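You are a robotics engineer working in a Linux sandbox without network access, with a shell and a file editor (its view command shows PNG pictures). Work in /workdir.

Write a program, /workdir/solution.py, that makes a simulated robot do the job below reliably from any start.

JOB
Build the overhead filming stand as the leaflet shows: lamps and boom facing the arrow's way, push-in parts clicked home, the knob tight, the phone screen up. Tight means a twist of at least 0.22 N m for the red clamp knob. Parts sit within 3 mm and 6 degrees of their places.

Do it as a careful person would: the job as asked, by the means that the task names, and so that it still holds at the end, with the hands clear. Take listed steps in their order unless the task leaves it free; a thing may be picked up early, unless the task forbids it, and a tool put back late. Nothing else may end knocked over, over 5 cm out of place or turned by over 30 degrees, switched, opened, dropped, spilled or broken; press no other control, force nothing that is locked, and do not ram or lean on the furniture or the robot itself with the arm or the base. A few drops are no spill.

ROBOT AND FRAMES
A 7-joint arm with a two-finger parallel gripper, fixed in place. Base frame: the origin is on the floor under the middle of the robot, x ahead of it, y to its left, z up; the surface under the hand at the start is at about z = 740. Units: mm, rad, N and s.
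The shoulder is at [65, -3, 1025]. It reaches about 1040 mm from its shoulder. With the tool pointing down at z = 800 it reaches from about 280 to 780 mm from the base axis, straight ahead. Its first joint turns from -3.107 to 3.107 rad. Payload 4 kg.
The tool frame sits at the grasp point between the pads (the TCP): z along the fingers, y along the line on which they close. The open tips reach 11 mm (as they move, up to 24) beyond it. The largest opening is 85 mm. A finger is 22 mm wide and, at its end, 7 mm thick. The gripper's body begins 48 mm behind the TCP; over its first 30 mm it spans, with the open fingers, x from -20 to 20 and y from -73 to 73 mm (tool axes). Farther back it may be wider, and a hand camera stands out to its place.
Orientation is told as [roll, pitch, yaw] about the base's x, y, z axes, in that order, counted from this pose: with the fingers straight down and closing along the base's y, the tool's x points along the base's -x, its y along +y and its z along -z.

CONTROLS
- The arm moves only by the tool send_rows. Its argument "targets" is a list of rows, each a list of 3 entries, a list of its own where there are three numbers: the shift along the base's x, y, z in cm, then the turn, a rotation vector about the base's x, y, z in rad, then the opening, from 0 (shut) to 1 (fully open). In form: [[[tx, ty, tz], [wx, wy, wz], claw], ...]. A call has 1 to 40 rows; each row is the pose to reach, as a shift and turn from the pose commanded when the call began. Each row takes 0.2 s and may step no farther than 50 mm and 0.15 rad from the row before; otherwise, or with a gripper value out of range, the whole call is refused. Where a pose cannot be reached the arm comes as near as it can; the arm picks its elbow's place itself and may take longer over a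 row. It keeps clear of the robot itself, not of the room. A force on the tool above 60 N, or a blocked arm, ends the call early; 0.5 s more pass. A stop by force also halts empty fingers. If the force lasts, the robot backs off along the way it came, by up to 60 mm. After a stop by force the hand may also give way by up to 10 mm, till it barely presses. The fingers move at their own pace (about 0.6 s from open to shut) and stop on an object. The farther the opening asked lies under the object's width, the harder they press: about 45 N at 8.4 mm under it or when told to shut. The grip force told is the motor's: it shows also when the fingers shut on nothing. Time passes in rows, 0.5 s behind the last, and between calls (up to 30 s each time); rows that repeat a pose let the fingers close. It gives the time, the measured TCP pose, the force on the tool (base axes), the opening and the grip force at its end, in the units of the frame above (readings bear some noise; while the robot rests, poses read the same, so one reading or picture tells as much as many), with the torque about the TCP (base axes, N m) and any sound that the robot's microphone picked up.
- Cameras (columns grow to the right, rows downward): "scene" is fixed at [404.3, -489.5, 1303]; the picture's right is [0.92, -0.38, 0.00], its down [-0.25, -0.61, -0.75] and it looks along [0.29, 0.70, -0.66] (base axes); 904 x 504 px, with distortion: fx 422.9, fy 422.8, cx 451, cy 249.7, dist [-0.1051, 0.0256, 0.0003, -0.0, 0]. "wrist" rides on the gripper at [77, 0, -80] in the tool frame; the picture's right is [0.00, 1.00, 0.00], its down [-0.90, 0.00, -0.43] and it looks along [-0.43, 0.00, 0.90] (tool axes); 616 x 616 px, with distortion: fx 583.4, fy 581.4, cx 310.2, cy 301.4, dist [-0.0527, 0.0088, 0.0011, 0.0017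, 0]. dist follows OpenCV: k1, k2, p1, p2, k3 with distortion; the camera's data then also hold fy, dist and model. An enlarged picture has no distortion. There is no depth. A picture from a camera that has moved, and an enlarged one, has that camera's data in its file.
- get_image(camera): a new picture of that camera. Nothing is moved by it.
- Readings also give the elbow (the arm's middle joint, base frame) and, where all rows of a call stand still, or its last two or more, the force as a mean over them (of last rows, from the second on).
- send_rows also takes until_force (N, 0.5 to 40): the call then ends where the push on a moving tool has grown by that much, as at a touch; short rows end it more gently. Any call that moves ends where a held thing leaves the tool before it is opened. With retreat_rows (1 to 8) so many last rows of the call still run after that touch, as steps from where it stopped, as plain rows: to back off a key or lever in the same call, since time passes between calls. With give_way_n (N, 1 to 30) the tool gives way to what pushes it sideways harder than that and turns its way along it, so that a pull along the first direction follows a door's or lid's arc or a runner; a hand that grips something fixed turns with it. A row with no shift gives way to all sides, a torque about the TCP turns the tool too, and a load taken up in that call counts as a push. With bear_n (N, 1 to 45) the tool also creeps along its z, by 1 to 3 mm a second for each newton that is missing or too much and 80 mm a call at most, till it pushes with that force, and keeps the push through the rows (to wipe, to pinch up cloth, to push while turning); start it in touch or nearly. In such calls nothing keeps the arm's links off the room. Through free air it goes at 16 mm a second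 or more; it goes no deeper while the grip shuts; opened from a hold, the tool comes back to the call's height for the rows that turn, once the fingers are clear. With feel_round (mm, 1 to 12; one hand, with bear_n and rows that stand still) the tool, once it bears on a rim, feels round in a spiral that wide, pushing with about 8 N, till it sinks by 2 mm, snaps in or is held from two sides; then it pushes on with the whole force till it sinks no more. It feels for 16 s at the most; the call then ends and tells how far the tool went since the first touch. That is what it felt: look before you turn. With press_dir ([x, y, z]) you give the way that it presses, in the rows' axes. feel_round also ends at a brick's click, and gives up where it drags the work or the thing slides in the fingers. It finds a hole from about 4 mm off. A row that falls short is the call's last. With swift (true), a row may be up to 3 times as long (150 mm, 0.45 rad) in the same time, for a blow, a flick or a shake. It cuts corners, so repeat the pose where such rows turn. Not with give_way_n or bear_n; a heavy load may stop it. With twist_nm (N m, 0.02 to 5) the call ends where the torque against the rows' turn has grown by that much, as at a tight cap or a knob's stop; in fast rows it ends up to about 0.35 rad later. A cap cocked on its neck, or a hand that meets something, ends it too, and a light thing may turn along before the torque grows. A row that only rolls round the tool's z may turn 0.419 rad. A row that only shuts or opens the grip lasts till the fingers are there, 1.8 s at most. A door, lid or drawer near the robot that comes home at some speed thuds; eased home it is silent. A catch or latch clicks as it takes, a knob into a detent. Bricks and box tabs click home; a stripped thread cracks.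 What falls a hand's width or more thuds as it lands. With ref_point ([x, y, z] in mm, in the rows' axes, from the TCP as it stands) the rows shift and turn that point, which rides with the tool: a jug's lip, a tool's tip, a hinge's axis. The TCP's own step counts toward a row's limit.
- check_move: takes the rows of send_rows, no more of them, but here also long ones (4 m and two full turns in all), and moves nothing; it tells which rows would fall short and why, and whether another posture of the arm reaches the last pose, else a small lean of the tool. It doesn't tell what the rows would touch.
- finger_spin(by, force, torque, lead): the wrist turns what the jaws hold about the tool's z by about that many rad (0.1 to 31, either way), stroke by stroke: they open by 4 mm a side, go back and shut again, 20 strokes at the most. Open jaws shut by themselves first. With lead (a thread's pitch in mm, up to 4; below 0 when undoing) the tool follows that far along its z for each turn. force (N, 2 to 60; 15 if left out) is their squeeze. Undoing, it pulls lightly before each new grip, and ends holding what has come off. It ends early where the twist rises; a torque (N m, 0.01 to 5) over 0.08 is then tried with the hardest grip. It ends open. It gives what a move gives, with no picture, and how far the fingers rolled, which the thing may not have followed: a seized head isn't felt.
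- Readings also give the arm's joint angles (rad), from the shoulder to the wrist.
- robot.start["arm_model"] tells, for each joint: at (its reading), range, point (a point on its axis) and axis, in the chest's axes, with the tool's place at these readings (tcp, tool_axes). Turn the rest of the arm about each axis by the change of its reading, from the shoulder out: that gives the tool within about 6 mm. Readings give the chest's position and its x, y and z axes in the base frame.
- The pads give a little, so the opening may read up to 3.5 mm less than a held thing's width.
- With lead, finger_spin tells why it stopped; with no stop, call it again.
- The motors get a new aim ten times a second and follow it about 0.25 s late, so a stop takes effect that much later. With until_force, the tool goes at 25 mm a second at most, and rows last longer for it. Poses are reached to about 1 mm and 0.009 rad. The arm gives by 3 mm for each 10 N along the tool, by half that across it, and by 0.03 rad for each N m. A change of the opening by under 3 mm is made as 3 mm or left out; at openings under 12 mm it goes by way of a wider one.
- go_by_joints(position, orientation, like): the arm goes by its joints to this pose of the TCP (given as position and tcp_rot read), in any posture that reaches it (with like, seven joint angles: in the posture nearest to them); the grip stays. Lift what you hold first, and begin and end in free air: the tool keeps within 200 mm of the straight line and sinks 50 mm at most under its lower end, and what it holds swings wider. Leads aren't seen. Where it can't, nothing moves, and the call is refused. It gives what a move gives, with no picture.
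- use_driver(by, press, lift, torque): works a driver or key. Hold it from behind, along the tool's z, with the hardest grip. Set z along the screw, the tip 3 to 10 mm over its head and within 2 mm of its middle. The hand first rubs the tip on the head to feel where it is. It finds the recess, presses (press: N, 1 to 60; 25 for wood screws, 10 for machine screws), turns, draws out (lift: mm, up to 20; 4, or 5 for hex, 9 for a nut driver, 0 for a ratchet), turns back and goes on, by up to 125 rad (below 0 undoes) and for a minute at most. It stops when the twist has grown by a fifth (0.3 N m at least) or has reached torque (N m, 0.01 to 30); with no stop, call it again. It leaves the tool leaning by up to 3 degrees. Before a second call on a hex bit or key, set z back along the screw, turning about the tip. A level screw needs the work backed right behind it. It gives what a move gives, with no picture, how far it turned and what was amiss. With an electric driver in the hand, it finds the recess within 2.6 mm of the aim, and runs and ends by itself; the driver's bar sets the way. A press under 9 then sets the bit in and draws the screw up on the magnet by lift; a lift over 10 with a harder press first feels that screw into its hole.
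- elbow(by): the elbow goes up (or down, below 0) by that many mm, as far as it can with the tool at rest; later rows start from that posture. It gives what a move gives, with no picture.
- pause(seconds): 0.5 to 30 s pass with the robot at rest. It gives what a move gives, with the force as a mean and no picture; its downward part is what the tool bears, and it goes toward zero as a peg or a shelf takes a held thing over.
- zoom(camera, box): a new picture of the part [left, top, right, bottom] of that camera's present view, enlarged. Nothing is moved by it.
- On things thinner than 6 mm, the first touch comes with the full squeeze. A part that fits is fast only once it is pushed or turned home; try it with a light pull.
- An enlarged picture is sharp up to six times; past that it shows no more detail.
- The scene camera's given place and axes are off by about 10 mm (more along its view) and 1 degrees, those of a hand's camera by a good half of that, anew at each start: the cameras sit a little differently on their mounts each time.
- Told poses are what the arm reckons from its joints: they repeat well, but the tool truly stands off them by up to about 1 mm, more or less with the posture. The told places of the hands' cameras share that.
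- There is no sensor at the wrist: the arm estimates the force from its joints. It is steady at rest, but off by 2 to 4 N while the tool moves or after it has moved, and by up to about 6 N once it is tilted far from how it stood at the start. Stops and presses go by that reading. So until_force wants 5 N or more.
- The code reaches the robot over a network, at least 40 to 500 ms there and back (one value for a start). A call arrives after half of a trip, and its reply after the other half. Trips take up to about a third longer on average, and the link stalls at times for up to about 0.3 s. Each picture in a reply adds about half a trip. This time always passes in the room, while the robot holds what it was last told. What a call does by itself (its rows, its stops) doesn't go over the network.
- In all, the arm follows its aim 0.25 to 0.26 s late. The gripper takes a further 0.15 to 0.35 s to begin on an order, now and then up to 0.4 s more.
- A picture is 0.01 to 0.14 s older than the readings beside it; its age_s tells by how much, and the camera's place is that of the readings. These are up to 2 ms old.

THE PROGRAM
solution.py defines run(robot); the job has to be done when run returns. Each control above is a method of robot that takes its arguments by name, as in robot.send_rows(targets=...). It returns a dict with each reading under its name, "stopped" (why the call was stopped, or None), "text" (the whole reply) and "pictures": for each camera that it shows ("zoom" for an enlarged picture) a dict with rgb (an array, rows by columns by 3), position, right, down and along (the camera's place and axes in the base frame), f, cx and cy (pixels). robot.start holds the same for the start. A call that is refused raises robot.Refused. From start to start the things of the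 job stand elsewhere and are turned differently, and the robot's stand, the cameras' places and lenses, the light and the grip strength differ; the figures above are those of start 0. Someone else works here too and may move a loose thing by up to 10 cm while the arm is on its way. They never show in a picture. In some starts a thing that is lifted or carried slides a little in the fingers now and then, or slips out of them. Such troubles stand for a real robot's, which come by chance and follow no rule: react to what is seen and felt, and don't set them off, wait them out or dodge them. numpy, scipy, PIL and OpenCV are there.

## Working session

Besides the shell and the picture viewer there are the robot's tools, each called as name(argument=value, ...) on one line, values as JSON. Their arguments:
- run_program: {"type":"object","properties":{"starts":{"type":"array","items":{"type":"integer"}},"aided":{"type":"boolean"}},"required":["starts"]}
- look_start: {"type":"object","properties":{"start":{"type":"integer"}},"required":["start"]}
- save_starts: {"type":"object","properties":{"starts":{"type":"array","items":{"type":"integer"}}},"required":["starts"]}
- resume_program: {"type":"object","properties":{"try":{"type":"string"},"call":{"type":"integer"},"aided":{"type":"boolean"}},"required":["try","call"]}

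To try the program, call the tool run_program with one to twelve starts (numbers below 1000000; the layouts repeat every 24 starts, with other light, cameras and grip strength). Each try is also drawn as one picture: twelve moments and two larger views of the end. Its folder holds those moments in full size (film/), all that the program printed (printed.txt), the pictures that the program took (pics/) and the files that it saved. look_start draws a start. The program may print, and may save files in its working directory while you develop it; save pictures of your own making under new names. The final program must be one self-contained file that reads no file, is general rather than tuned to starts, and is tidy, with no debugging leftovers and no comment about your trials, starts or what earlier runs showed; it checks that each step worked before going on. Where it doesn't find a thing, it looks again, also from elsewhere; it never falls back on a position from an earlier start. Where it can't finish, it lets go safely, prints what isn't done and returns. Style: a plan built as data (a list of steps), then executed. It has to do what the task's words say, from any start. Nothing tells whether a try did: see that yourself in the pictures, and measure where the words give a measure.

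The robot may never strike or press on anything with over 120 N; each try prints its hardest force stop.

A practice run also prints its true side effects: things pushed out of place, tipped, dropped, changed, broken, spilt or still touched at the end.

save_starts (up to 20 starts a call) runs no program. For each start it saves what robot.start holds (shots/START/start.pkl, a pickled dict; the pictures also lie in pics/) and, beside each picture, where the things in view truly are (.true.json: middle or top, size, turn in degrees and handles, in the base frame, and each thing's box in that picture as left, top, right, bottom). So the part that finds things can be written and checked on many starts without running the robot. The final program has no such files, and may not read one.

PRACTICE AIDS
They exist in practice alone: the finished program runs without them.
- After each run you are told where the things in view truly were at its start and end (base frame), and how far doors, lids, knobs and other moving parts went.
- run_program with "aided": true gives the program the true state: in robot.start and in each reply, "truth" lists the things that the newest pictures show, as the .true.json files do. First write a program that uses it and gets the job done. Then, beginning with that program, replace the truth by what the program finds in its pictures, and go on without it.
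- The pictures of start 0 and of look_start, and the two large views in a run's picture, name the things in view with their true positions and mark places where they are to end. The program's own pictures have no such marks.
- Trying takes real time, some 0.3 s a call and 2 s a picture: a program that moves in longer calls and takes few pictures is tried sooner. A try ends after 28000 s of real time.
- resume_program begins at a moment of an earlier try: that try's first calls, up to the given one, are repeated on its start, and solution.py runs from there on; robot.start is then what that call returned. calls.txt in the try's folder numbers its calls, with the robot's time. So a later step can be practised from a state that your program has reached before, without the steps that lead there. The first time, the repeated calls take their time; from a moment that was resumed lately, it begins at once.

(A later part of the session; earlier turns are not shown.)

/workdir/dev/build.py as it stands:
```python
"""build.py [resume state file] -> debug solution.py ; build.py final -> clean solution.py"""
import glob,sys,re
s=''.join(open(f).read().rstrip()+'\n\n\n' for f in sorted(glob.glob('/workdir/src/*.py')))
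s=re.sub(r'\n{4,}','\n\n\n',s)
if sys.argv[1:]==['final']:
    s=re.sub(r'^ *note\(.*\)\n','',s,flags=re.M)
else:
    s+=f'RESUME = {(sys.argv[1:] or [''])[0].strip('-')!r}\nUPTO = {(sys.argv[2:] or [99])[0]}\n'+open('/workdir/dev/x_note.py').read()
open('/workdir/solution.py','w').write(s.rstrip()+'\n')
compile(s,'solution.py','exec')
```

```bash
cd /workdir; python3 dev/build.py final; python3 dev/lint.py; wc -l solution.py; grep -nE "open\(|pickle|note\(|truth|start [0-9]|TODO|debug" solution.py; cat src/a_head.py src/b_solids.py src/c_models.py
```

```text
unused def press 1987
unused def screw 2021
undefined set()
word 24     """An attempt went wrong; the step may be tried again."""
2158 solution.py
"""Builds the overhead filming stand.

The parts are found by fitting models of them to the edges in the wrist camera's pictures.
Each step of PLAN picks one part, measures how it sits in the fingers, fits it and checks it.
Units are mm, rad and N; poses are 4 x 4 matrices in the base frame unless said otherwise.
"""
import copy
import itertools
import re
from contextlib import suppress
from dataclasses import dataclass
from functools import cache

import cv2
import numpy as np
from scipy.optimize import least_squares
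from scipy.spatial.transform import Rotation

PI = np.pi
UP = np.array([0.0, 0.0, 1.0])


class Trouble(Exception):
    """An attempt went wrong; the step may be tried again."""


# ---------------------------------------------------------------- poses

def pose(shift=(0, 0, 0), turn=(0, 0, 0)):
    T = np.eye(4)
    T[:3, :3] = cv2.Rodrigues(np.array(turn, float))[0]
    T[:3, 3] = shift
    return T


def spin(angle):
    return pose(turn=(0, 0, angle))


def inverse(T):
    out = np.eye(4)
    out[:3, :3] = T[:3, :3].T
    out[:3, 3] = -T[:3, :3].T @ T[:3, 3]
    return out


def apply(T, points):
    return np.asarray(points, float) @ T[:3, :3].T + T[:3, 3]


def shifted(T, shift):
    return pose(shift) @ T


def turned(T, turn, about):
    """T turned by a rotation vector about a point."""
    return pose(about, turn) @ shifted(T, -np.asarray(about, float))


def turn_between(A, B):
    """The rotation vector that takes the axes of A to those of B."""
    return Rotation.from_matrix(B[:3, :3] @ A[:3, :3].T).as_rotvec()


def halfway(A, B):
    return turned(shifted(A, (B - A)[:3, 3] / 2), turn_between(A, B) / 2, (A + B)[:3, 3] / 2)


def unit(v):
    return v / np.maximum(np.linalg.norm(v, axis=-1, keepdims=True), 1e-12)


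def length(v):
    return float(np.linalg.norm(v))


def swing(a, b):
    """The smallest rotation vector that takes direction a to direction b."""
    axis = np.cross(a, b)
    return unit(axis) * np.arctan2(length(axis), np.dot(a, b))


def heading(v):
    return float(np.arctan2(v[1], v[0]))


def second(pair):
    return pair[1]


def wrap(angle):
    return (angle + PI) % (2 * PI) - PI


# ---------------------------------------------------------------- solids

def rect(a, b, radius=0.0):
    corners = np.array([[1, 1], [-1, 1], [-1, -1], [1, -1]]) * [a / 2 - radius, b / 2 - radius]
    if not radius:
        return corners
    arcs = [(k + np.linspace(0, 1, 5)) * PI / 2 for k in range(4)]
    return np.vstack([c + radius * np.c_[np.cos(t), np.sin(t)] for c, t in zip(corners, arcs)])


def disc(diameter, sides=32):
    t = np.arange(sides) * 2 * PI / sides
    return diameter / 2 * np.c_[np.cos(t), np.sin(t)]


class Solid:
    """An outline drawn up through levels (z, or z and an inset), less its holes."""

    def __init__(self, outline, levels, at=(0, 0), colour=None, holes=()):
        outline = np.array(outline, float)
        half = np.abs(outline).max(0)
        levels = [level if isinstance(level, tuple) else (level, 0) for level in levels]
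        rings = np.array([np.c_[outline * (1 - inset / half) + at, np.full(len(outline), z)]
                          for z, inset in levels])
        ahead = np.roll(rings, -1, axis=1)
        sides = unit(np.cross(ahead[:-1] - rings[:-1], rings[1:] - rings[:-1]))
        caps = np.tile(UP, (1, len(outline), 1))
        normals = np.concatenate([-caps, sides, caps])
        level_edges = rings, ahead, normals[:-1], normals[1:]
        rising_edges = rings[:-1], rings[1:], np.roll(sides, 1, axis=1), sides
        self.edges = [np.vstack([a.reshape(-1, 3), b.reshape(-1, 3)])
                      for a, b in zip(level_edges, rising_edges)]
        self.corners = rings.reshape(-1, 3)
        self.normals = np.vstack([sides.reshape(-1, 3), -UP, UP])
        self.offsets = (self.corners @ self.normals.T).max(0)
        self.low, self.high = self.corners.min(0), self.corners.max(0)
        self.colour, self.holes = colour, holes

    def depth(self, points):
        """How far points lie inside the material (below 0: outside)."""
        depth = (self.offsets - points @ self.normals.T).min(-1)
        for hole in self.holes:
            depth = np.minimum(depth, (points @ hole.normals[:-2].T - hole.offsets[:-2]).max(-1))
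        return depth

    def span(self, eye, points):
        """Where each line of sight enters and leaves the hull, in shares of its length."""
        rate = (points - eye) @ self.normals.T
        rate[np.abs(rate) < 1e-9] = 1e-9
        share = (self.offsets - self.normals @ eye) / rate
        return (np.where(rate < 0, share, 0).max(1).clip(0, 1),
                np.where(rate > 0, share, 1).min(1).clip(0, 1))

    def blocks(self, eye, points):
        """The share of each line of sight that runs through material."""
        enter, leave = self.span(eye, points)
        share = np.maximum(leave - enter, 0)
        for hole in self.holes:
            a, b = hole.span(eye, points)
            share -= np.maximum(np.minimum(b, leave) - np.maximum(a, enter), 0)
        return share

    def surface(self, step):
        """Points on the hull, about one step apart, with their normals."""
        middle, half = self.corners.mean(0), (self.high - self.low) / 2
        ticks = [(np.arange(n) + 0.5) / n * 2 - 1 for n in np.ceil(2 * half / step).astype(int)]
        rays = [np.array(list(itertools.product(*(ticks[:k] + [[-1, 1]] + ticks[k + 1:])))) * half
                for k in range(3)]
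        rays = np.vstack(rays) + self.low + half - middle
        reach = (rays @ self.normals.T) / (self.offsets - self.normals @ middle)
        return middle + rays / reach.max(1)[:, None], self.normals[reach.argmax(1)]


class Shape:
    """A rigid thing made of solids, with samples of its edges and of its coloured faces."""

    def __init__(self, solids, step=2.0):
        self.solids, self.step = solids, step
        self.corners = np.vstack([s.corners for s in solids])
        self.low, self.high = self.corners.min(0), self.corners.max(0)
        self.middle = (self.low + self.high) / 2
        self.radius = length(self.high - self.low) / 2
        self.balls = np.array([[*(s.low + s.high) / 2, length(s.high - s.low) / 2] for s in solids])
        self.sample_edges(step)
        self.sample_faces(2 * step)

    def holds(self, points):
        return np.any([s.depth(points) > 0 for s in self.solids], axis=0)

    def sample_edges(self, step):
        every = [s for solid in self.solids for s in (solid, *solid.holes)]
        a, b, left, right = (np.vstack(c) for c in zip(*(s.edges for s in every)))
        size = np.linalg.norm(b - a, axis=1)
        count = np.ceil(size / step).astype(int)
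        edge = np.repeat(np.arange(len(a)), count)
        share = np.concatenate([(np.arange(n) + 0.5) / n for n in count])
        points = a[edge] + (b - a)[edge] * share[:, None]
        along, left, right = unit(b - a)[edge], left[edge], right[edge]
        sharp = (left * right).sum(1) < 0.8
        across = np.cross(along, left)
        around = sum(self.holds(points + 0.1 * (np.cos(t) * left + np.sin(t) * across)).astype(int)
                     for t in (np.arange(12) + 0.5) * PI / 6)
        real = (around > 0) & (around < 12) & ((around != 6) | ~sharp)
        self.points, self.along, self.sharp = points[real], along[real], sharp[real]
        self.left, self.right, self.size = left[real], right[real], (size / count)[edge][real]

    def sample_faces(self, step):
        found = [s.surface(step) for s in self.solids]
        points, normals = (np.vstack(c) for c in zip(*found))
        colours = np.repeat([s.colour or "" for s in self.solids], [len(p) for p, _ in found])
        bare = self.holds(points - 0.05 * normals) & ~self.holds(points + 0.05 * normals)
        self.skin, self.skin_normals, self.skin_colours = points[bare], normals[bare], colours[bare]

    def hides(self, eye, points):
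        """Which points the shape hides from the eye, all in the shape's own frame."""
        hidden = np.zeros(len(points), bool)
        far = np.linalg.norm(points - eye, axis=1)
        balls = self.balls[:, :3] - eye
        ahead = (balls @ (points - eye).T / far).clip(0, far)
        passing = (balls ** 2).sum(1)[:, None] - 2 * ahead * (balls @ (points - eye).T / far) + ahead ** 2
        passing = passing < self.balls[:, 3:] ** 2
        for k in np.flatnonzero(passing.any(1)):
            near = passing[k] & ~hidden
            if near.any():
                hidden[near] = self.solids[k].blocks(eye, points[near]) * far[near] > 0.05
        return hidden

    def outline(self, eye):
        """The edge samples that show from the eye: sharp edges and the rims of round faces."""
        sight = eye - self.points
        rim = ((sight * self.left).sum(1) > 0) != ((sight * self.right).sum(1) > 0)
        index = np.flatnonzero(self.sharp | rim)
        return index[~self.hides(eye, self.points[index])]




def distances(points, shape, most):
    """About how far points, in a shape's frame, are from it, up to most (below 0: inside)."""
    far = np.full(len(points), float(most))
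    for box in (shape, *shape.solids):
        near = ((points > box.low - most) & (points < box.high + most)).all(1)
        if box is shape and not near.any():
            break
        if box is not shape and near.any():
            far[near] = np.minimum(far[near], -box.depth(points[near]))
    return far


def clearance(shape, T, others, most=25.0):
    """About the least distance from the shape to the other things, up to most (below 0: overlap)."""
    least = most
    for other, U in others:
        if length(apply(T, shape.middle) - apply(U, other.middle)) < shape.radius + other.radius + most:
            least = min(least, distances(apply(inverse(U) @ T, shape.points), other, most).min(),
                        distances(apply(inverse(T) @ U, other.points), shape, most).min())
    return least
# ---------------------------------------------------------------- the kit

BOARD_THICKNESS, PIN, SLOT = 9.0, -66.3, 104.0


def block(a, b, levels, at=(0, 0), colour=None, holes=()):
    return Solid(rect(a, b), levels, at, colour, holes)


def socket(outer, inner, levels, at, colour):
    return Solid(outer, levels, at, colour, [Solid(inner, levels, at)])


def foot_shape():
    """Origin under the plate's middle, x along the arrow. The whole stand is told in this frame."""
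    return Shape([
        Solid(rect(124, 124, 8), [0, 12], colour="blue"),
        socket(rect(34, 34), rect(20.3, 20.3), [12, 40], (8, 0), "blue"),
        socket(rect(20, 20), rect(10.3, 10.3), [12, 25], (44, 45), "blue"),
        socket(rect(20, 20), rect(10.3, 10.3), [12, 25], (44, -45), "blue"),
        socket(disc(20), disc(8.3), [12, 25], (-40, -43), "blue"),
        block(16, 8, [12, 12.3], (38, 0), "yellow"),
        Solid([[13, 0], [0, 11], [0, -11]], [12, 12.3], (46, 0), "yellow")])


def board_shape():
    """The parts board with its holders, in the foot's frame."""
    brackets = [block(a, b, [0, 5], (sx * (70 - a / 2), sy * (70 - b / 2)), "dark")
                for sx in (1, -1) for sy in (1, -1) for a, b in ((30, 8), (8, 30))]
    return Shape([
        block(700, 260, [-BOARD_THICKNESS, 0], (38, 20), "wood"), *brackets,
        socket(rect(22, 22), rect(9, 9), [0, 12], (-127, 10), "dark"),
        socket(rect(40, 40), rect(21, 21), [0, 24], (-127, 95), "dark"),
        socket(rect(24, 24), rect(11, 11), [0, 12], (-197, 95), "dark"),
        socket(rect(24, 24), rect(11, 11), [0, 12], (-262, 95), "dark"),
        socket(rect(38, 60), rect(31, 15), [0, 13], (223, -20), "dark"),
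        block(40, 96, [0, 9], (328, -20), "dark")], 5.0)


def microphone_shape():
    return Shape([
        Solid(disc(8, 16), [0, 12]),
        Solid(disc(15), [12, 55], colour="steel"),
        Solid(disc(24), [(55, 3.5), 61, 78, (81.5, 2.8), (84, 8)], colour="dark")], 1.5)


def lamp_shape():
    """The light faces along x."""
    head = [(64, 2.5), (64.7, 0.7), 66.5, 89.5, (91.3, 0.7), (92, 2.5)]
    return Shape([
        block(10, 10, [0, 12]),
        Solid(disc(16), [12, 64], colour="dark"),
        Solid(rect(22, 36, 2.6), head, colour="white"),
        block(0.4, 30, [67, 89], (11.2, 0), "yellow")], 1.5)


def column_shape():
    return Shape([
        block(20, 20, [(0, 0.8), 0.8, 133], colour="steel"),
        block(34, 34, [133, 141], colour="dark"),
        block(20, 20, [141, 156.5, (159, 1.6)], colour="steel"),
        Solid(disc(7.6, 16), [159, 166, (167.5, 1.2)])], 1.5)


def boom_shape():
    """Origin under the square hole; the slot lies along x, the pin behind."""
    holes = [block(20.3, 20.3, [0, 20]), block(30.3, 14.3, [0, 20], (SLOT, 0))]
    return Shape([
        Solid(rect(223, 32, 6), [0, 20], (23.5, 0), "brown", holes),
        Solid(disc(8, 16), [20, 51, (54, 1.5)], (PIN, 0))])


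def knob_shape():
    star = disc(42, 24)
    star[1::2] *= 39 / 42
    teeth = [Solid(star[[k - 1, k, k + 1]], [3, 14], colour="red") for k in range(0, 24, 2)]
    bore = [Solid(disc(8.5), [0, 14])]
    return Shape([Solid(star[1::2], [3, 14], colour="red", holes=bore), *teeth,
                  Solid(disc(34), [0, 3], colour="red", holes=bore)], 1.5)


def weight_shape():
    return Shape([socket(disc(38), disc(9), [0, 14], (0, 0), "grey")], 1.5)


def cradle_shape():
    solids = [block(30, 14, [0, 12]), block(40, 56, [12, 17], colour="yellow")]
    for sy in (1, -1):
        window = block(20, 17, [12, 17], (0, sy * 50))
        solids.append(block(67, 38.5, [12, 17], (0, sy * 47.25), "yellow", [window]))
        for sx in (1, -1):
            solids.append(block(2, 30.5, [17, 23.5], (sx * 32.5, sy * 51.25)))
            solids.append(block(17, 2, [17, 23.5], (sx * 21.5, sy * 65.5)))
    return Shape(solids)


def phone_shape():
    """The speaker's slit lies along y."""
    return Shape([
        Solid(rect(58, 124, 7.5), [0, 8], colour="red"),
        Solid(rect(53.5, 119.5, 5), [8, 8.2], colour="glass"),
        block(14, 1.6, [8.2, 8.4], (0, 56))])


FOOT, BOARD = foot_shape(), board_shape()
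TABLE = Shape([block(1800, 840, [-40, -BOARD_THICKNESS], (38, 0)), block(700, 260, [-40, 0], (38, 20))], 60.0)
LEAFLET = Shape([block(420, 305, [-3, 0], (0, 152.5))], 6.0)
LEAFLET_PLACE = pose((38, 197, -7), (PI / 3, 0, 0))
EASEL = Shape([block(420, 192, [-BOARD_THICKNESS, -6], (38, 293))], 8.0)
UNDER_LEAFLET = Solid([[0, -3], [94, -167], [305, -3]], [-210, 210])  # in the order y, z, x of the leaflet
WALL = Shape([block(1800, 40, [-40, 900], (38, 450))], 60.0)
SHAPES = {"foot": FOOT, "microphone": microphone_shape(), "lamp": lamp_shape(), "column": column_shape(),
          "boom": boom_shape(), "knob": knob_shape(), "weight": weight_shape(),
          "cradle": cradle_shape(), "phone": phone_shape()}


# ---------------------------------------------------------------- the hand

OPEN = 85.0
WRIST = 310.0
CAMERA_PITCH = 0.4448
CAMERA = pose((77, 0, -80.9), (0, -CAMERA_PITCH, 0)) @ spin(PI / 2)
DOWN = pose(turn=(0, PI, 0))


def tip_reach(gap):
    """How far the finger tips stand out beyond the TCP at an opening."""
    return 11 + np.sqrt(57.1 ** 2 - (37.6 - (OPEN - gap) / 2) ** 2) - 43


@cache
def finger_shape(gap):
    """The fingers at an opening in whole mm, in the tool's frame."""
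    tip, half = tip_reach(gap), gap / 2
    solids = []
    for side in (1, -1):
        solids += [block(22, 7.5, [tip - 38, tip], (0, side * (half + 3.75))),
                   block(22, 15, [tip - 42, tip - 22], (0, side * (half + 8))),
                   block(40, 31, [tip - 62, tip - 38], (0, side * (half + 16)))]
    return Shape(solids, 4.0)


@cache
def hand_shape(gap):
    """The fingers with their linkage, the gripper's body, the cameras and the wrist."""
    return Shape([
        *finger_shape(gap).solids, block(40, 2 * max(64, gap / 2 + 31), [-98, -48]),
        Solid(disc(84, 12), [-150, -66]), Solid(disc(100, 12), [-WRIST - 45, -140]),
        block(170, 46, [-125, -68], (17, 0)), block(45, 96, [-185, -130], (60, 0))], 7.0)
```

```bash
cd /workdir; cat src/d_view.py src/e_search.py src/e_search2.py
```

```text
# ---------------------------------------------------------------- pictures

def camera_pose(picture):
    T = np.eye(4)
    axes = np.array([picture["right"], picture["down"], picture["along"]], float).T
    T[:3, :3] = Rotation.from_matrix(axes).as_matrix()
    T[:3, 3] = picture["position"]
    return T


class View:
    """A picture without distortion, and the pose of the camera that took it."""

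    def __init__(self, picture, mount=None, hand=()):
        self.K = np.array([[picture["f"], 0, picture["cx"]],
                           [0, picture.get("fy", picture["f"]), picture["cy"]], [0, 0, 1.0]])
        self.rgb = np.ascontiguousarray(picture["rgb"], np.uint8)
        if "dist" in picture:
            self.rgb = cv2.undistort(self.rgb, self.K, np.array(picture["dist"], float))
        self.told = camera_pose(picture)
        self.mount = np.eye(4) if mount is None else mount
        self.hand = list(hand)
        self.tones = {}

    @property
    def pose(self):
        return self.told @ self.mount

    def project(self, points):
        """Pixels and depths of points."""
        local = apply(inverse(self.pose), points)
        depth = np.maximum(local[..., 2], 1e-3)
        return local[..., :2] / depth[..., None] * self.K.diagonal()[:2] + self.K[:2, 2], depth

    def covers(self, points, border=4):
        pixels, depth = self.project(points)
        size = np.array(self.rgb.shape[1::-1])
        return (depth > 20) & (pixels > border).all(-1) & (pixels < size - 1 - border).all(-1)

    def shows(self, points, others):
        """Which points are in the picture and not behind the hand or the other things."""
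        seen = self.covers(points)
        for shape, T in [*self.hand, *others]:
            if seen.any():
                back = inverse(T)
                seen[seen] = ~shape.hides(apply(back, self.pose[:3, 3]), apply(back, points[seen]))
        return seen

    def tone(self, blur):
        """The picture on a log scale, on which edges count alike in light and in shade."""
        if blur not in self.tones:
            self.tones = {blur: np.log(cv2.GaussianBlur(self.rgb.astype(np.float32), (0, 0), blur) + 25)}
        return self.tones[blur]


def lookup(image, pixels):
    pixels = np.ascontiguousarray(pixels, np.float32)
    return cv2.remap(image, pixels, None, cv2.INTER_LINEAR, borderMode=cv2.BORDER_REPLICATE)


# ---------------------------------------------------------------- fitting shapes to edges

FAINT_EDGE = 0.012
ANY = (-9, 9)
COLOURS = {  # ranges of red over green, green over blue, and green, on the log scale
    "red": ((0.3, 9), (-9, 0.25), ANY), "yellow": ((-0.1, 0.4), (0.3, 9), ANY),
    "brown": ((0.15, 0.5), (0.05, 0.5), ANY), "grey": ((-0.2, 0.22), (-9, 0.3), ANY),
    "white": ((-0.2, 0.22), (-9, 0.25), (4.5, 9)), "dark": (ANY, ANY, (0, 4.8)),
    "glass": ((-0.2, 0.2), ANY, ANY)}


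def find_edges(view, points, along, reach):
    """Searches across each projected edge, up to reach mm, for the picture's edge.

    Gives the normals of the planes of sight, the offsets in mm and the edges' clearness.
    """
    pixels, depth = view.project(points)
    tangent = unit(view.project(points + 0.1 * along)[0] - pixels)
    across = np.c_[-tangent[:, 1], tangent[:, 0]]
    scale = view.K[0, 0] / depth
    span = max(2.5, reach * float(np.median(scale)))
    stride = max(1.0, span / 14)
    steps = np.arange(-int(span / stride) - 2, int(span / stride) + 3) * stride
    image = view.tone(0.8 if stride < 1.5 else 1.6)
    line = pixels[:, None] + steps[:, None] * across[:, None]
    before, middle, after = (lookup(image, line + k * 1.5 * tangent[:, None]) for k in (-1, 0, 1))
    profile = (before + middle + after) / 3
    slope = np.linalg.norm(profile[:, 2:] - profile[:, :-2], axis=2) / 2
    aslant = np.linalg.norm(after - before, axis=2)[:, 2:-2] / 3 * stride
    a, b, c = slope[:, :-2], slope[:, 1:-1], slope[:, 2:]
    peak = (b >= a) & (b > c) & (aslant < 0.45 * b + 0.003)
    clear = peak * b ** 2 / (b ** 2 + (2 * FAINT_EDGE) ** 2) * (b > 0.7 * FAINT_EDGE)
    merit = clear * (b / b.max(1, keepdims=True).clip(1e-6)) ** 0.25 * np.exp(-(steps[2:-2] / span) ** 2)
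    rows, best = np.arange(len(points)), merit.argmax(1)
    a, b, c = a[rows, best], b[rows, best], c[rows, best]
    between = ((a - c) / np.minimum(2 * (a - 2 * b + c), -1e-9)).clip(-0.5, 0.5)
    offset = (steps[2:-2][best] + between * stride) / scale
    slant = ((pixels - view.K[:2, 2]) / view.K.diagonal()[:2] * across).sum(1)
    return np.c_[across, -slant] @ view.pose[:3, :3].T, offset, clear[rows, best]


def visible_edges(shape, T, view, others, most=500):
    """Points, directions and lengths, in the shape's frame, of its edges that a view shows."""
    eye = apply(inverse(T), view.pose[:3, 3])
    index = shape.outline(eye)
    index = index[view.shows(apply(T, shape.points[index]), others)]
    skip = len(index) // most + 1
    index = index[::skip]
    points, along = shape.points[index], shape.along[index]
    size = shape.size[index] * skip * np.linalg.norm(np.cross(along, unit(points - eye)), axis=1)
    return points, along, size


def edge_terms(view, T, edges, reach):
    """One view's part in a least-squares step: points, normals, offsets and weights."""
    points, along, size = edges
    points = apply(T, points)
    normals, offset, clear = find_edges(view, points, along @ T[:3, :3].T, reach)
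    pixel = float(np.median(view.project(points)[1])) / view.K[0, 0]
    noise = max(0.35 * reach, 0.6 * pixel)
    return points, normals, offset, size * clear / (noise ** 2 + offset ** 2) / 8


def slopes(points, normals, about):
    return np.c_[normals, np.cross(points - about, normals)]


def nudged(T, step, about):
    return shifted(turned(T, step[3:], about), step[:3])


def fit(shape, T, views, others=(), reaches=(5, 3, 2, 1.2, 0.7, 0.4), slack=None):
    """The pose near T that lays the shape's edges on those in the views.

    slack tells how far T may be off: along and about the three axes of a frame.
    """
    axes, spread = slack or (np.eye(3), (30, 30, 30, 0.7, 0.7, 0.7))
    scaled = np.kron(np.eye(2), axes) / spread
    prior = scaled @ scaled.T
    first = T
    for reach in reaches:
        sights = [(view, visible_edges(shape, T, view, others)) for view in views]
        for _ in range(3):
            about = apply(T, shape.middle)
            moved = np.r_[about - apply(first, shape.middle), turn_between(first, T)]
            A, b = prior.copy(), -prior @ moved
            for view, edges in sights:
                if len(edges[0]) > 5:
                    points, normals, offset, weight = edge_terms(view, T, edges, reach)
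                    J = slopes(points, normals, about)
                    A += J.T @ (J * weight[:, None])
                    b += J.T @ (offset * weight)
            T = nudged(T, np.linalg.solve(A, b), about)
    return T


def agreement(shape, T, views, others=(), tolerance=0.5):
    """The share of the shape's visible edges that the views bear out, and their length in mm."""
    good = total = 0.0
    for view in views:
        points, along, size = visible_edges(shape, T, view, others)
        if len(points) > 5:
            points = apply(T, points)
            _, offset, clear = find_edges(view, points, along @ T[:3, :3].T, 2 * tolerance)
            pixel = view.project(points)[1] / view.K[0, 0]
            good += (size * clear * np.exp(-offset ** 2 / (tolerance ** 2 + pixel ** 2))).sum()
            total += size.sum()
    return good / max(total, 1e-6), total


def colouring(shape, T, views, others=(), colours=tuple(COLOURS)):
    """How much of the shape's faces the views show in their colours, and how much they show in all."""
    good = total = 1e-6
    for view in views:
        eye, points = apply(inverse(T), view.pose[:3, 3]), shape.skin + 0.1 * shape.skin_normals
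        facing = (unit(eye - points) * shape.skin_normals).sum(1)
        index = np.flatnonzero((facing > 0.15) & np.isin(shape.skin_colours, colours))
        index = index[~shape.hides(eye, points[index]) & view.shows(apply(T, points[index]), others)]
        if len(index):
            red, green, blue = lookup(view.tone(0.8), view.project(apply(T, points[index]))[0][None])[0].T
            tone = np.c_[red - green, green - blue, green]
            low, high = np.array([COLOURS[c] for c in shape.skin_colours[index]]).transpose(2, 0, 1)
            good += facing[index] @ ((tone > low) & (tone < high)).all(1)
            total += facing[index].sum()
    return good, total


def calibrate(shape, T, views, mount, others=(), reaches=(12, 9, 7, 5, 4, 3, 2, 1.5)):
    """Fits the shape's pose together with the camera's error on its mount (changed in place)."""
    prior = np.diag(1 / np.array([50, 50, 50, 0.5, 0.5, 0.5, 6, 6, 6, 0.02, 0.02, 0.02]) ** 2)
    for reach in reaches:
        sights = [(view, visible_edges(shape, T, view, others, 900)) for view in views]
        for _ in range(3):
            about = apply(T, shape.middle)
            A = prior.copy()
            b = -prior @ np.r_[np.zeros(6), mount[:3, 3], turn_between(np.eye(4), mount)]
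            for view, edges in sights:
                if len(edges[0]) > 5:
                    points, normals, offset, weight = edge_terms(view, T, edges, reach)
                    local = apply(inverse(view.pose), points), normals @ view.pose[:3, :3]
                    J = np.c_[slopes(points, normals, about), -slopes(*local, 0)]
                    weight *= 30 / max(weight.sum(), 30)
                    A += J.T @ (J * weight[:, None])
                    b += J.T @ (offset * weight)
            step = np.linalg.solve(A, b)
            T = nudged(T, step[:6], about)
            mount[:] = mount @ pose(step[6:9], step[9:])
    return T


def guess_mount(poses, views, mount):
    """One pose and the camera's error on its mount (changed in place) from the poses fitted in single views."""
    sightings = [inverse(view.pose) @ T for T, view in zip(poses, views)]

    def errors(x):
        T = poses[0] @ pose(x[:3], x[3:6])
        offs = [inverse(T) @ view.told @ pose(x[6:9], x[9:]) @ seen for view, seen in zip(views, sightings)]
        return np.concatenate([x[6:9] / 10, x[9:] / 0.02,
                               *(np.r_[D[:3, 3], 100 * turn_between(np.eye(4), D)] for D in offs)])

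    x = least_squares(errors, np.zeros(12), loss="soft_l1").x
    mount[:] = pose(x[6:9], x[9:])
    return poses[0] @ pose(x[:3], x[3:6])


# ---------------------------------------------------------------- finding the foot

TABLE_HEIGHT = 740.0
WARMTH = {"wood": 0.45, "blue": -0.5, "yellow": 1.3, "dark": 0.0}


def spot_foot(view, middle, radius, cell, yaws, extent):
    """The foot's rough pose and its merit, by matching warm and cold colours on the table's plane.

    extent is the half size of the piece of board round the foot that is matched.
    """
    height = TABLE_HEIGHT + BOARD_THICKNESS
    ticks = np.arange(-radius - extent, radius + extent, cell)
    ground = np.stack([*np.meshgrid(ticks, ticks), np.zeros((len(ticks),) * 2)], -1) + [*middle[:2], height + 8]
    tone = view.tone(1.6)
    warmth = lookup(tone[..., 0] - tone[..., 2], view.project(ground)[0]).clip(-0.8, 1.2)
    seen = view.covers(ground)
    if not seen.any():
        return np.eye(4), 0.0
    warmth[~seen] = np.median(warmth[seen])
    side = int(extent / cell)
    best = np.eye(4), 0.0
    for yaw in yaws:
        pattern = np.zeros((2 * side + 1,) * 2, np.float32)
        for solid in (*BOARD.solids, *FOOT.solids):
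            hull = cv2.convexHull(np.int32(16 * (apply(spin(yaw), solid.corners)[:, :2] / cell + side)))
            cv2.fillConvexPoly(pattern, hull, WARMTH[solid.colour], shift=4)
        pattern -= cv2.blur(pattern, (side // 2 * 2 + 1,) * 2)
        merit = cv2.matchTemplate(warmth, pattern - pattern.mean(), cv2.TM_CCORR) / (pattern ** 2).sum()
        row, column = np.unravel_index(merit.argmax(), merit.shape)
        if merit[row, column] > best[1]:
            best = pose([*ground[row + side, column + side, :2], height], (0, 0, yaw)), float(merit[row, column])
    return best


def fit_foot(view, guess, radius):
    """The foot's pose in one view and its agreement, from a rough guess."""
    yaws = heading(guess[:3, 0]) + np.radians(np.arange(-9, 10, 3))
    rough = spot_foot(view, guess[:3, 3], radius, 1.5, yaws, 90)[0]
    fits = [fit(FOOT, shifted(rough, (rough[:3, 3] - view.pose[:3, 3]) * farther), [view],
                reaches=(8, 6, 4, 3, 2, 1.2, 0.7)) for farther in (0, 0.025, -0.025)]
    return max(((T, agreement(FOOT, T, [view])[0]) for T in fits), key=second)




# ---------------------------------------------------------------- finding the parts

FOLDS = {"microphone": 0, "lamp": 1, "column": 4, "boom": 1, "knob": 0, "weight": 0, "cradle": 2, "phone": 1}
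DIRECTIONS = 8
TILE = 96.0


def sphere(count):
    z, t = 1 - (2 * np.arange(count) + 1) / count, np.arange(count) * PI * (3 - 5 ** 0.5)
    return np.c_[np.sqrt(1 - z ** 2) * np.cos(t), np.sqrt(1 - z ** 2) * np.sin(t), z]


SIGHTS = sphere(160)


@cache
def sketches(kind, count=48):
    """Evenly spread points, with their directions, on a part's outline as seen from each of SIGHTS."""
    shape, found = SHAPES[kind], []
    for sight in SIGHTS:
        index = shape.outline(shape.middle + 450 * sight)
        run = np.cumsum(shape.size[index] * np.linalg.norm(np.cross(shape.along[index], sight), axis=1))
        index = index[np.searchsorted(run, (np.arange(count) + 0.5) / count * run[-1])]
        found.append([shape.points[index] - shape.middle, shape.along[index]])
    return np.float32(found)


def turns_at_rest(kind, tilts, grain):
    """Rotations of a part at the given tilts, so close together that its rim moves by about grain."""
    shape, folds = SHAPES[kind], FOLDS[kind]
    girth = np.linalg.norm(shape.corners[:, :2] - shape.middle[:2], axis=1).max()
    turns = []
    for tilt in tilts:
        flat = abs(np.sin(tilt)) < 0.01
        yaws = 1 if flat else int(np.ceil(2 * PI * shape.radius * abs(np.sin(tilt)) / grain))
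        rolls = int(np.ceil(2 * PI * girth / grain / folds)) if folds else 1
        rolls = 4 // folds if folds and abs(np.cos(tilt)) < 0.01 else rolls
        turns += [spin(2 * PI * i / yaws) @ pose(turn=(0, tilt, 0)) @ spin(2 * PI * k / rolls / max(folds, 1))
                  for i in range(yaws) for k in range(rolls)]
    return np.array(turns)[:, :3, :3]


def edge_maps(view, known, blur):
    """How much each pixel speaks for an edge in each direction, leaving out those of known things."""
    tone = view.tone(0.8)
    dx, dy = (cv2.Sobel(tone, cv2.CV_32F, k, 1 - k, scale=1 / 8) for k in (1, 0))
    xx, yy, xy = (cv2.blur((a * b).sum(2), (3, 3)) for a, b in ((dx, dx), (dy, dy), (dx, dy)))
    strength = np.hypot(xx - yy, 2 * xy)
    clear, angle = strength / (strength + (4 * FAINT_EDGE) ** 2), np.arctan2(2 * xy, xx - yy)
    unknown = np.ones(clear.shape, np.uint8)
    for shape, T in known:
        points, along, _ = visible_edges(shape, T, view, (), 9000)
        ends = [view.project(apply(T, points + k * along * shape.step / 2))[0] for k in (-1, 1)]
        cv2.polylines(unknown, list(np.int32(np.stack(ends, 1).round())), False, 0, 5)
    free = np.ones(clear.shape, np.uint8)
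    for shape, T in view.hand:
        for solid in shape.solids:
            corners = view.project(apply(T, solid.corners))[0].clip(-9000, 9000)
            cv2.fillConvexPoly(free, cv2.convexHull(np.int32(corners)), 0)
    free = cv2.erode(free, np.ones((9, 9)))
    maps = []
    for k in range(DIRECTIONS):
        response = clear * unknown * free * np.cos(angle - 2 * PI * k / DIRECTIONS).clip(0) ** 2
        response = cv2.GaussianBlur(cv2.dilate(response, np.ones((blur, blur))), (0, 0), blur / 3)
        response = (response - 0.6 * cv2.blur(response, (41, 41)) - 0.15) * free
        maps.append(np.pad(response, ((1, 1), (0, 0))))
    return np.float32(np.vstack(maps))


def votes(kind, turns, lifts, places, view, maps):
    """One view's votes for a part's middle at each lift over each place, with the matching turn."""
    sight = unit(view.pose[:3, 3] - places.mean(0) - lifts[:, None] * UP)
    nearest = (np.einsum("rji,rj->ri", turns, sight) @ SIGHTS.T).argmax(1)
    points, along = np.einsum("rij,rkmj->krmi", turns, sketches(kind)[nearest])
    points = (points + lifts[:, None, None] * UP).reshape(-1, 3)
    ends = [view.project(places.mean(0) + points + k * along.reshape(-1, 3))[0] for k in (0, 1)]
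    right, down = (ends[1] - ends[0]).T
    direction = np.round(np.arctan2(right, -down) / PI * DIRECTIONS) % DIRECTIONS
    lens = view.K @ view.pose[:3, :3].T
    a, b = np.float32(points @ lens.T).T[:, :, None], np.float32((places - view.pose[:3, 3]) @ lens.T).T
    depth, rows = np.maximum(a[2] + b[2], 1), view.rgb.shape[0]
    u, v = (a[0] + b[0]) / depth, ((a[1] + b[1]) / depth).clip(-1, rows)
    v += np.float32(1 + direction * (rows + 2))[:, None]
    return cv2.remap(maps, u, v, cv2.INTER_NEAREST).reshape(len(turns), -1, len(places)).mean(1)


def guesses(kind, tilts, tiles, views, maps, ground, cell):
    """Rough poses of a part at rest on the tiles, the best first."""
    shape = SHAPES[kind]
    turns = turns_at_rest(kind, tilts, 1.5 * cell)
    lifts = -((shape.corners - shape.middle) @ turns[:, 2].T).min(0)
    ticks = np.arange(cell / 2, TILE, cell) - TILE / 2
    grid = np.array([(x, y, 0) for x in ticks for y in ticks])
    found = []
    for tile in tiles:
        places = tile + grid
        places[:, 2] = ground(places)
        watching = [(view, m) for view, m in zip(views, maps) if view.covers(places[::7] + 30 * UP).any()]
        for first in range(0, len(turns), 100):
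            some = slice(first, first + 100)
            total = sum((votes(kind, turns[some], lifts[some], places, view, m) for view, m in watching),
                        np.zeros((len(turns[some]), len(places))))
            for index in np.argsort(-total, axis=None)[:30]:
                r, p = np.unravel_index(index, total.shape)
                T = pose(places[p] + lifts[some][r] * UP)
                T[:3, :3] = turns[some][r]
                found.append((total[r, p], T @ pose(-shape.middle)))
    return [T for _, T in sorted(found, key=lambda guess: -guess[0])]
```

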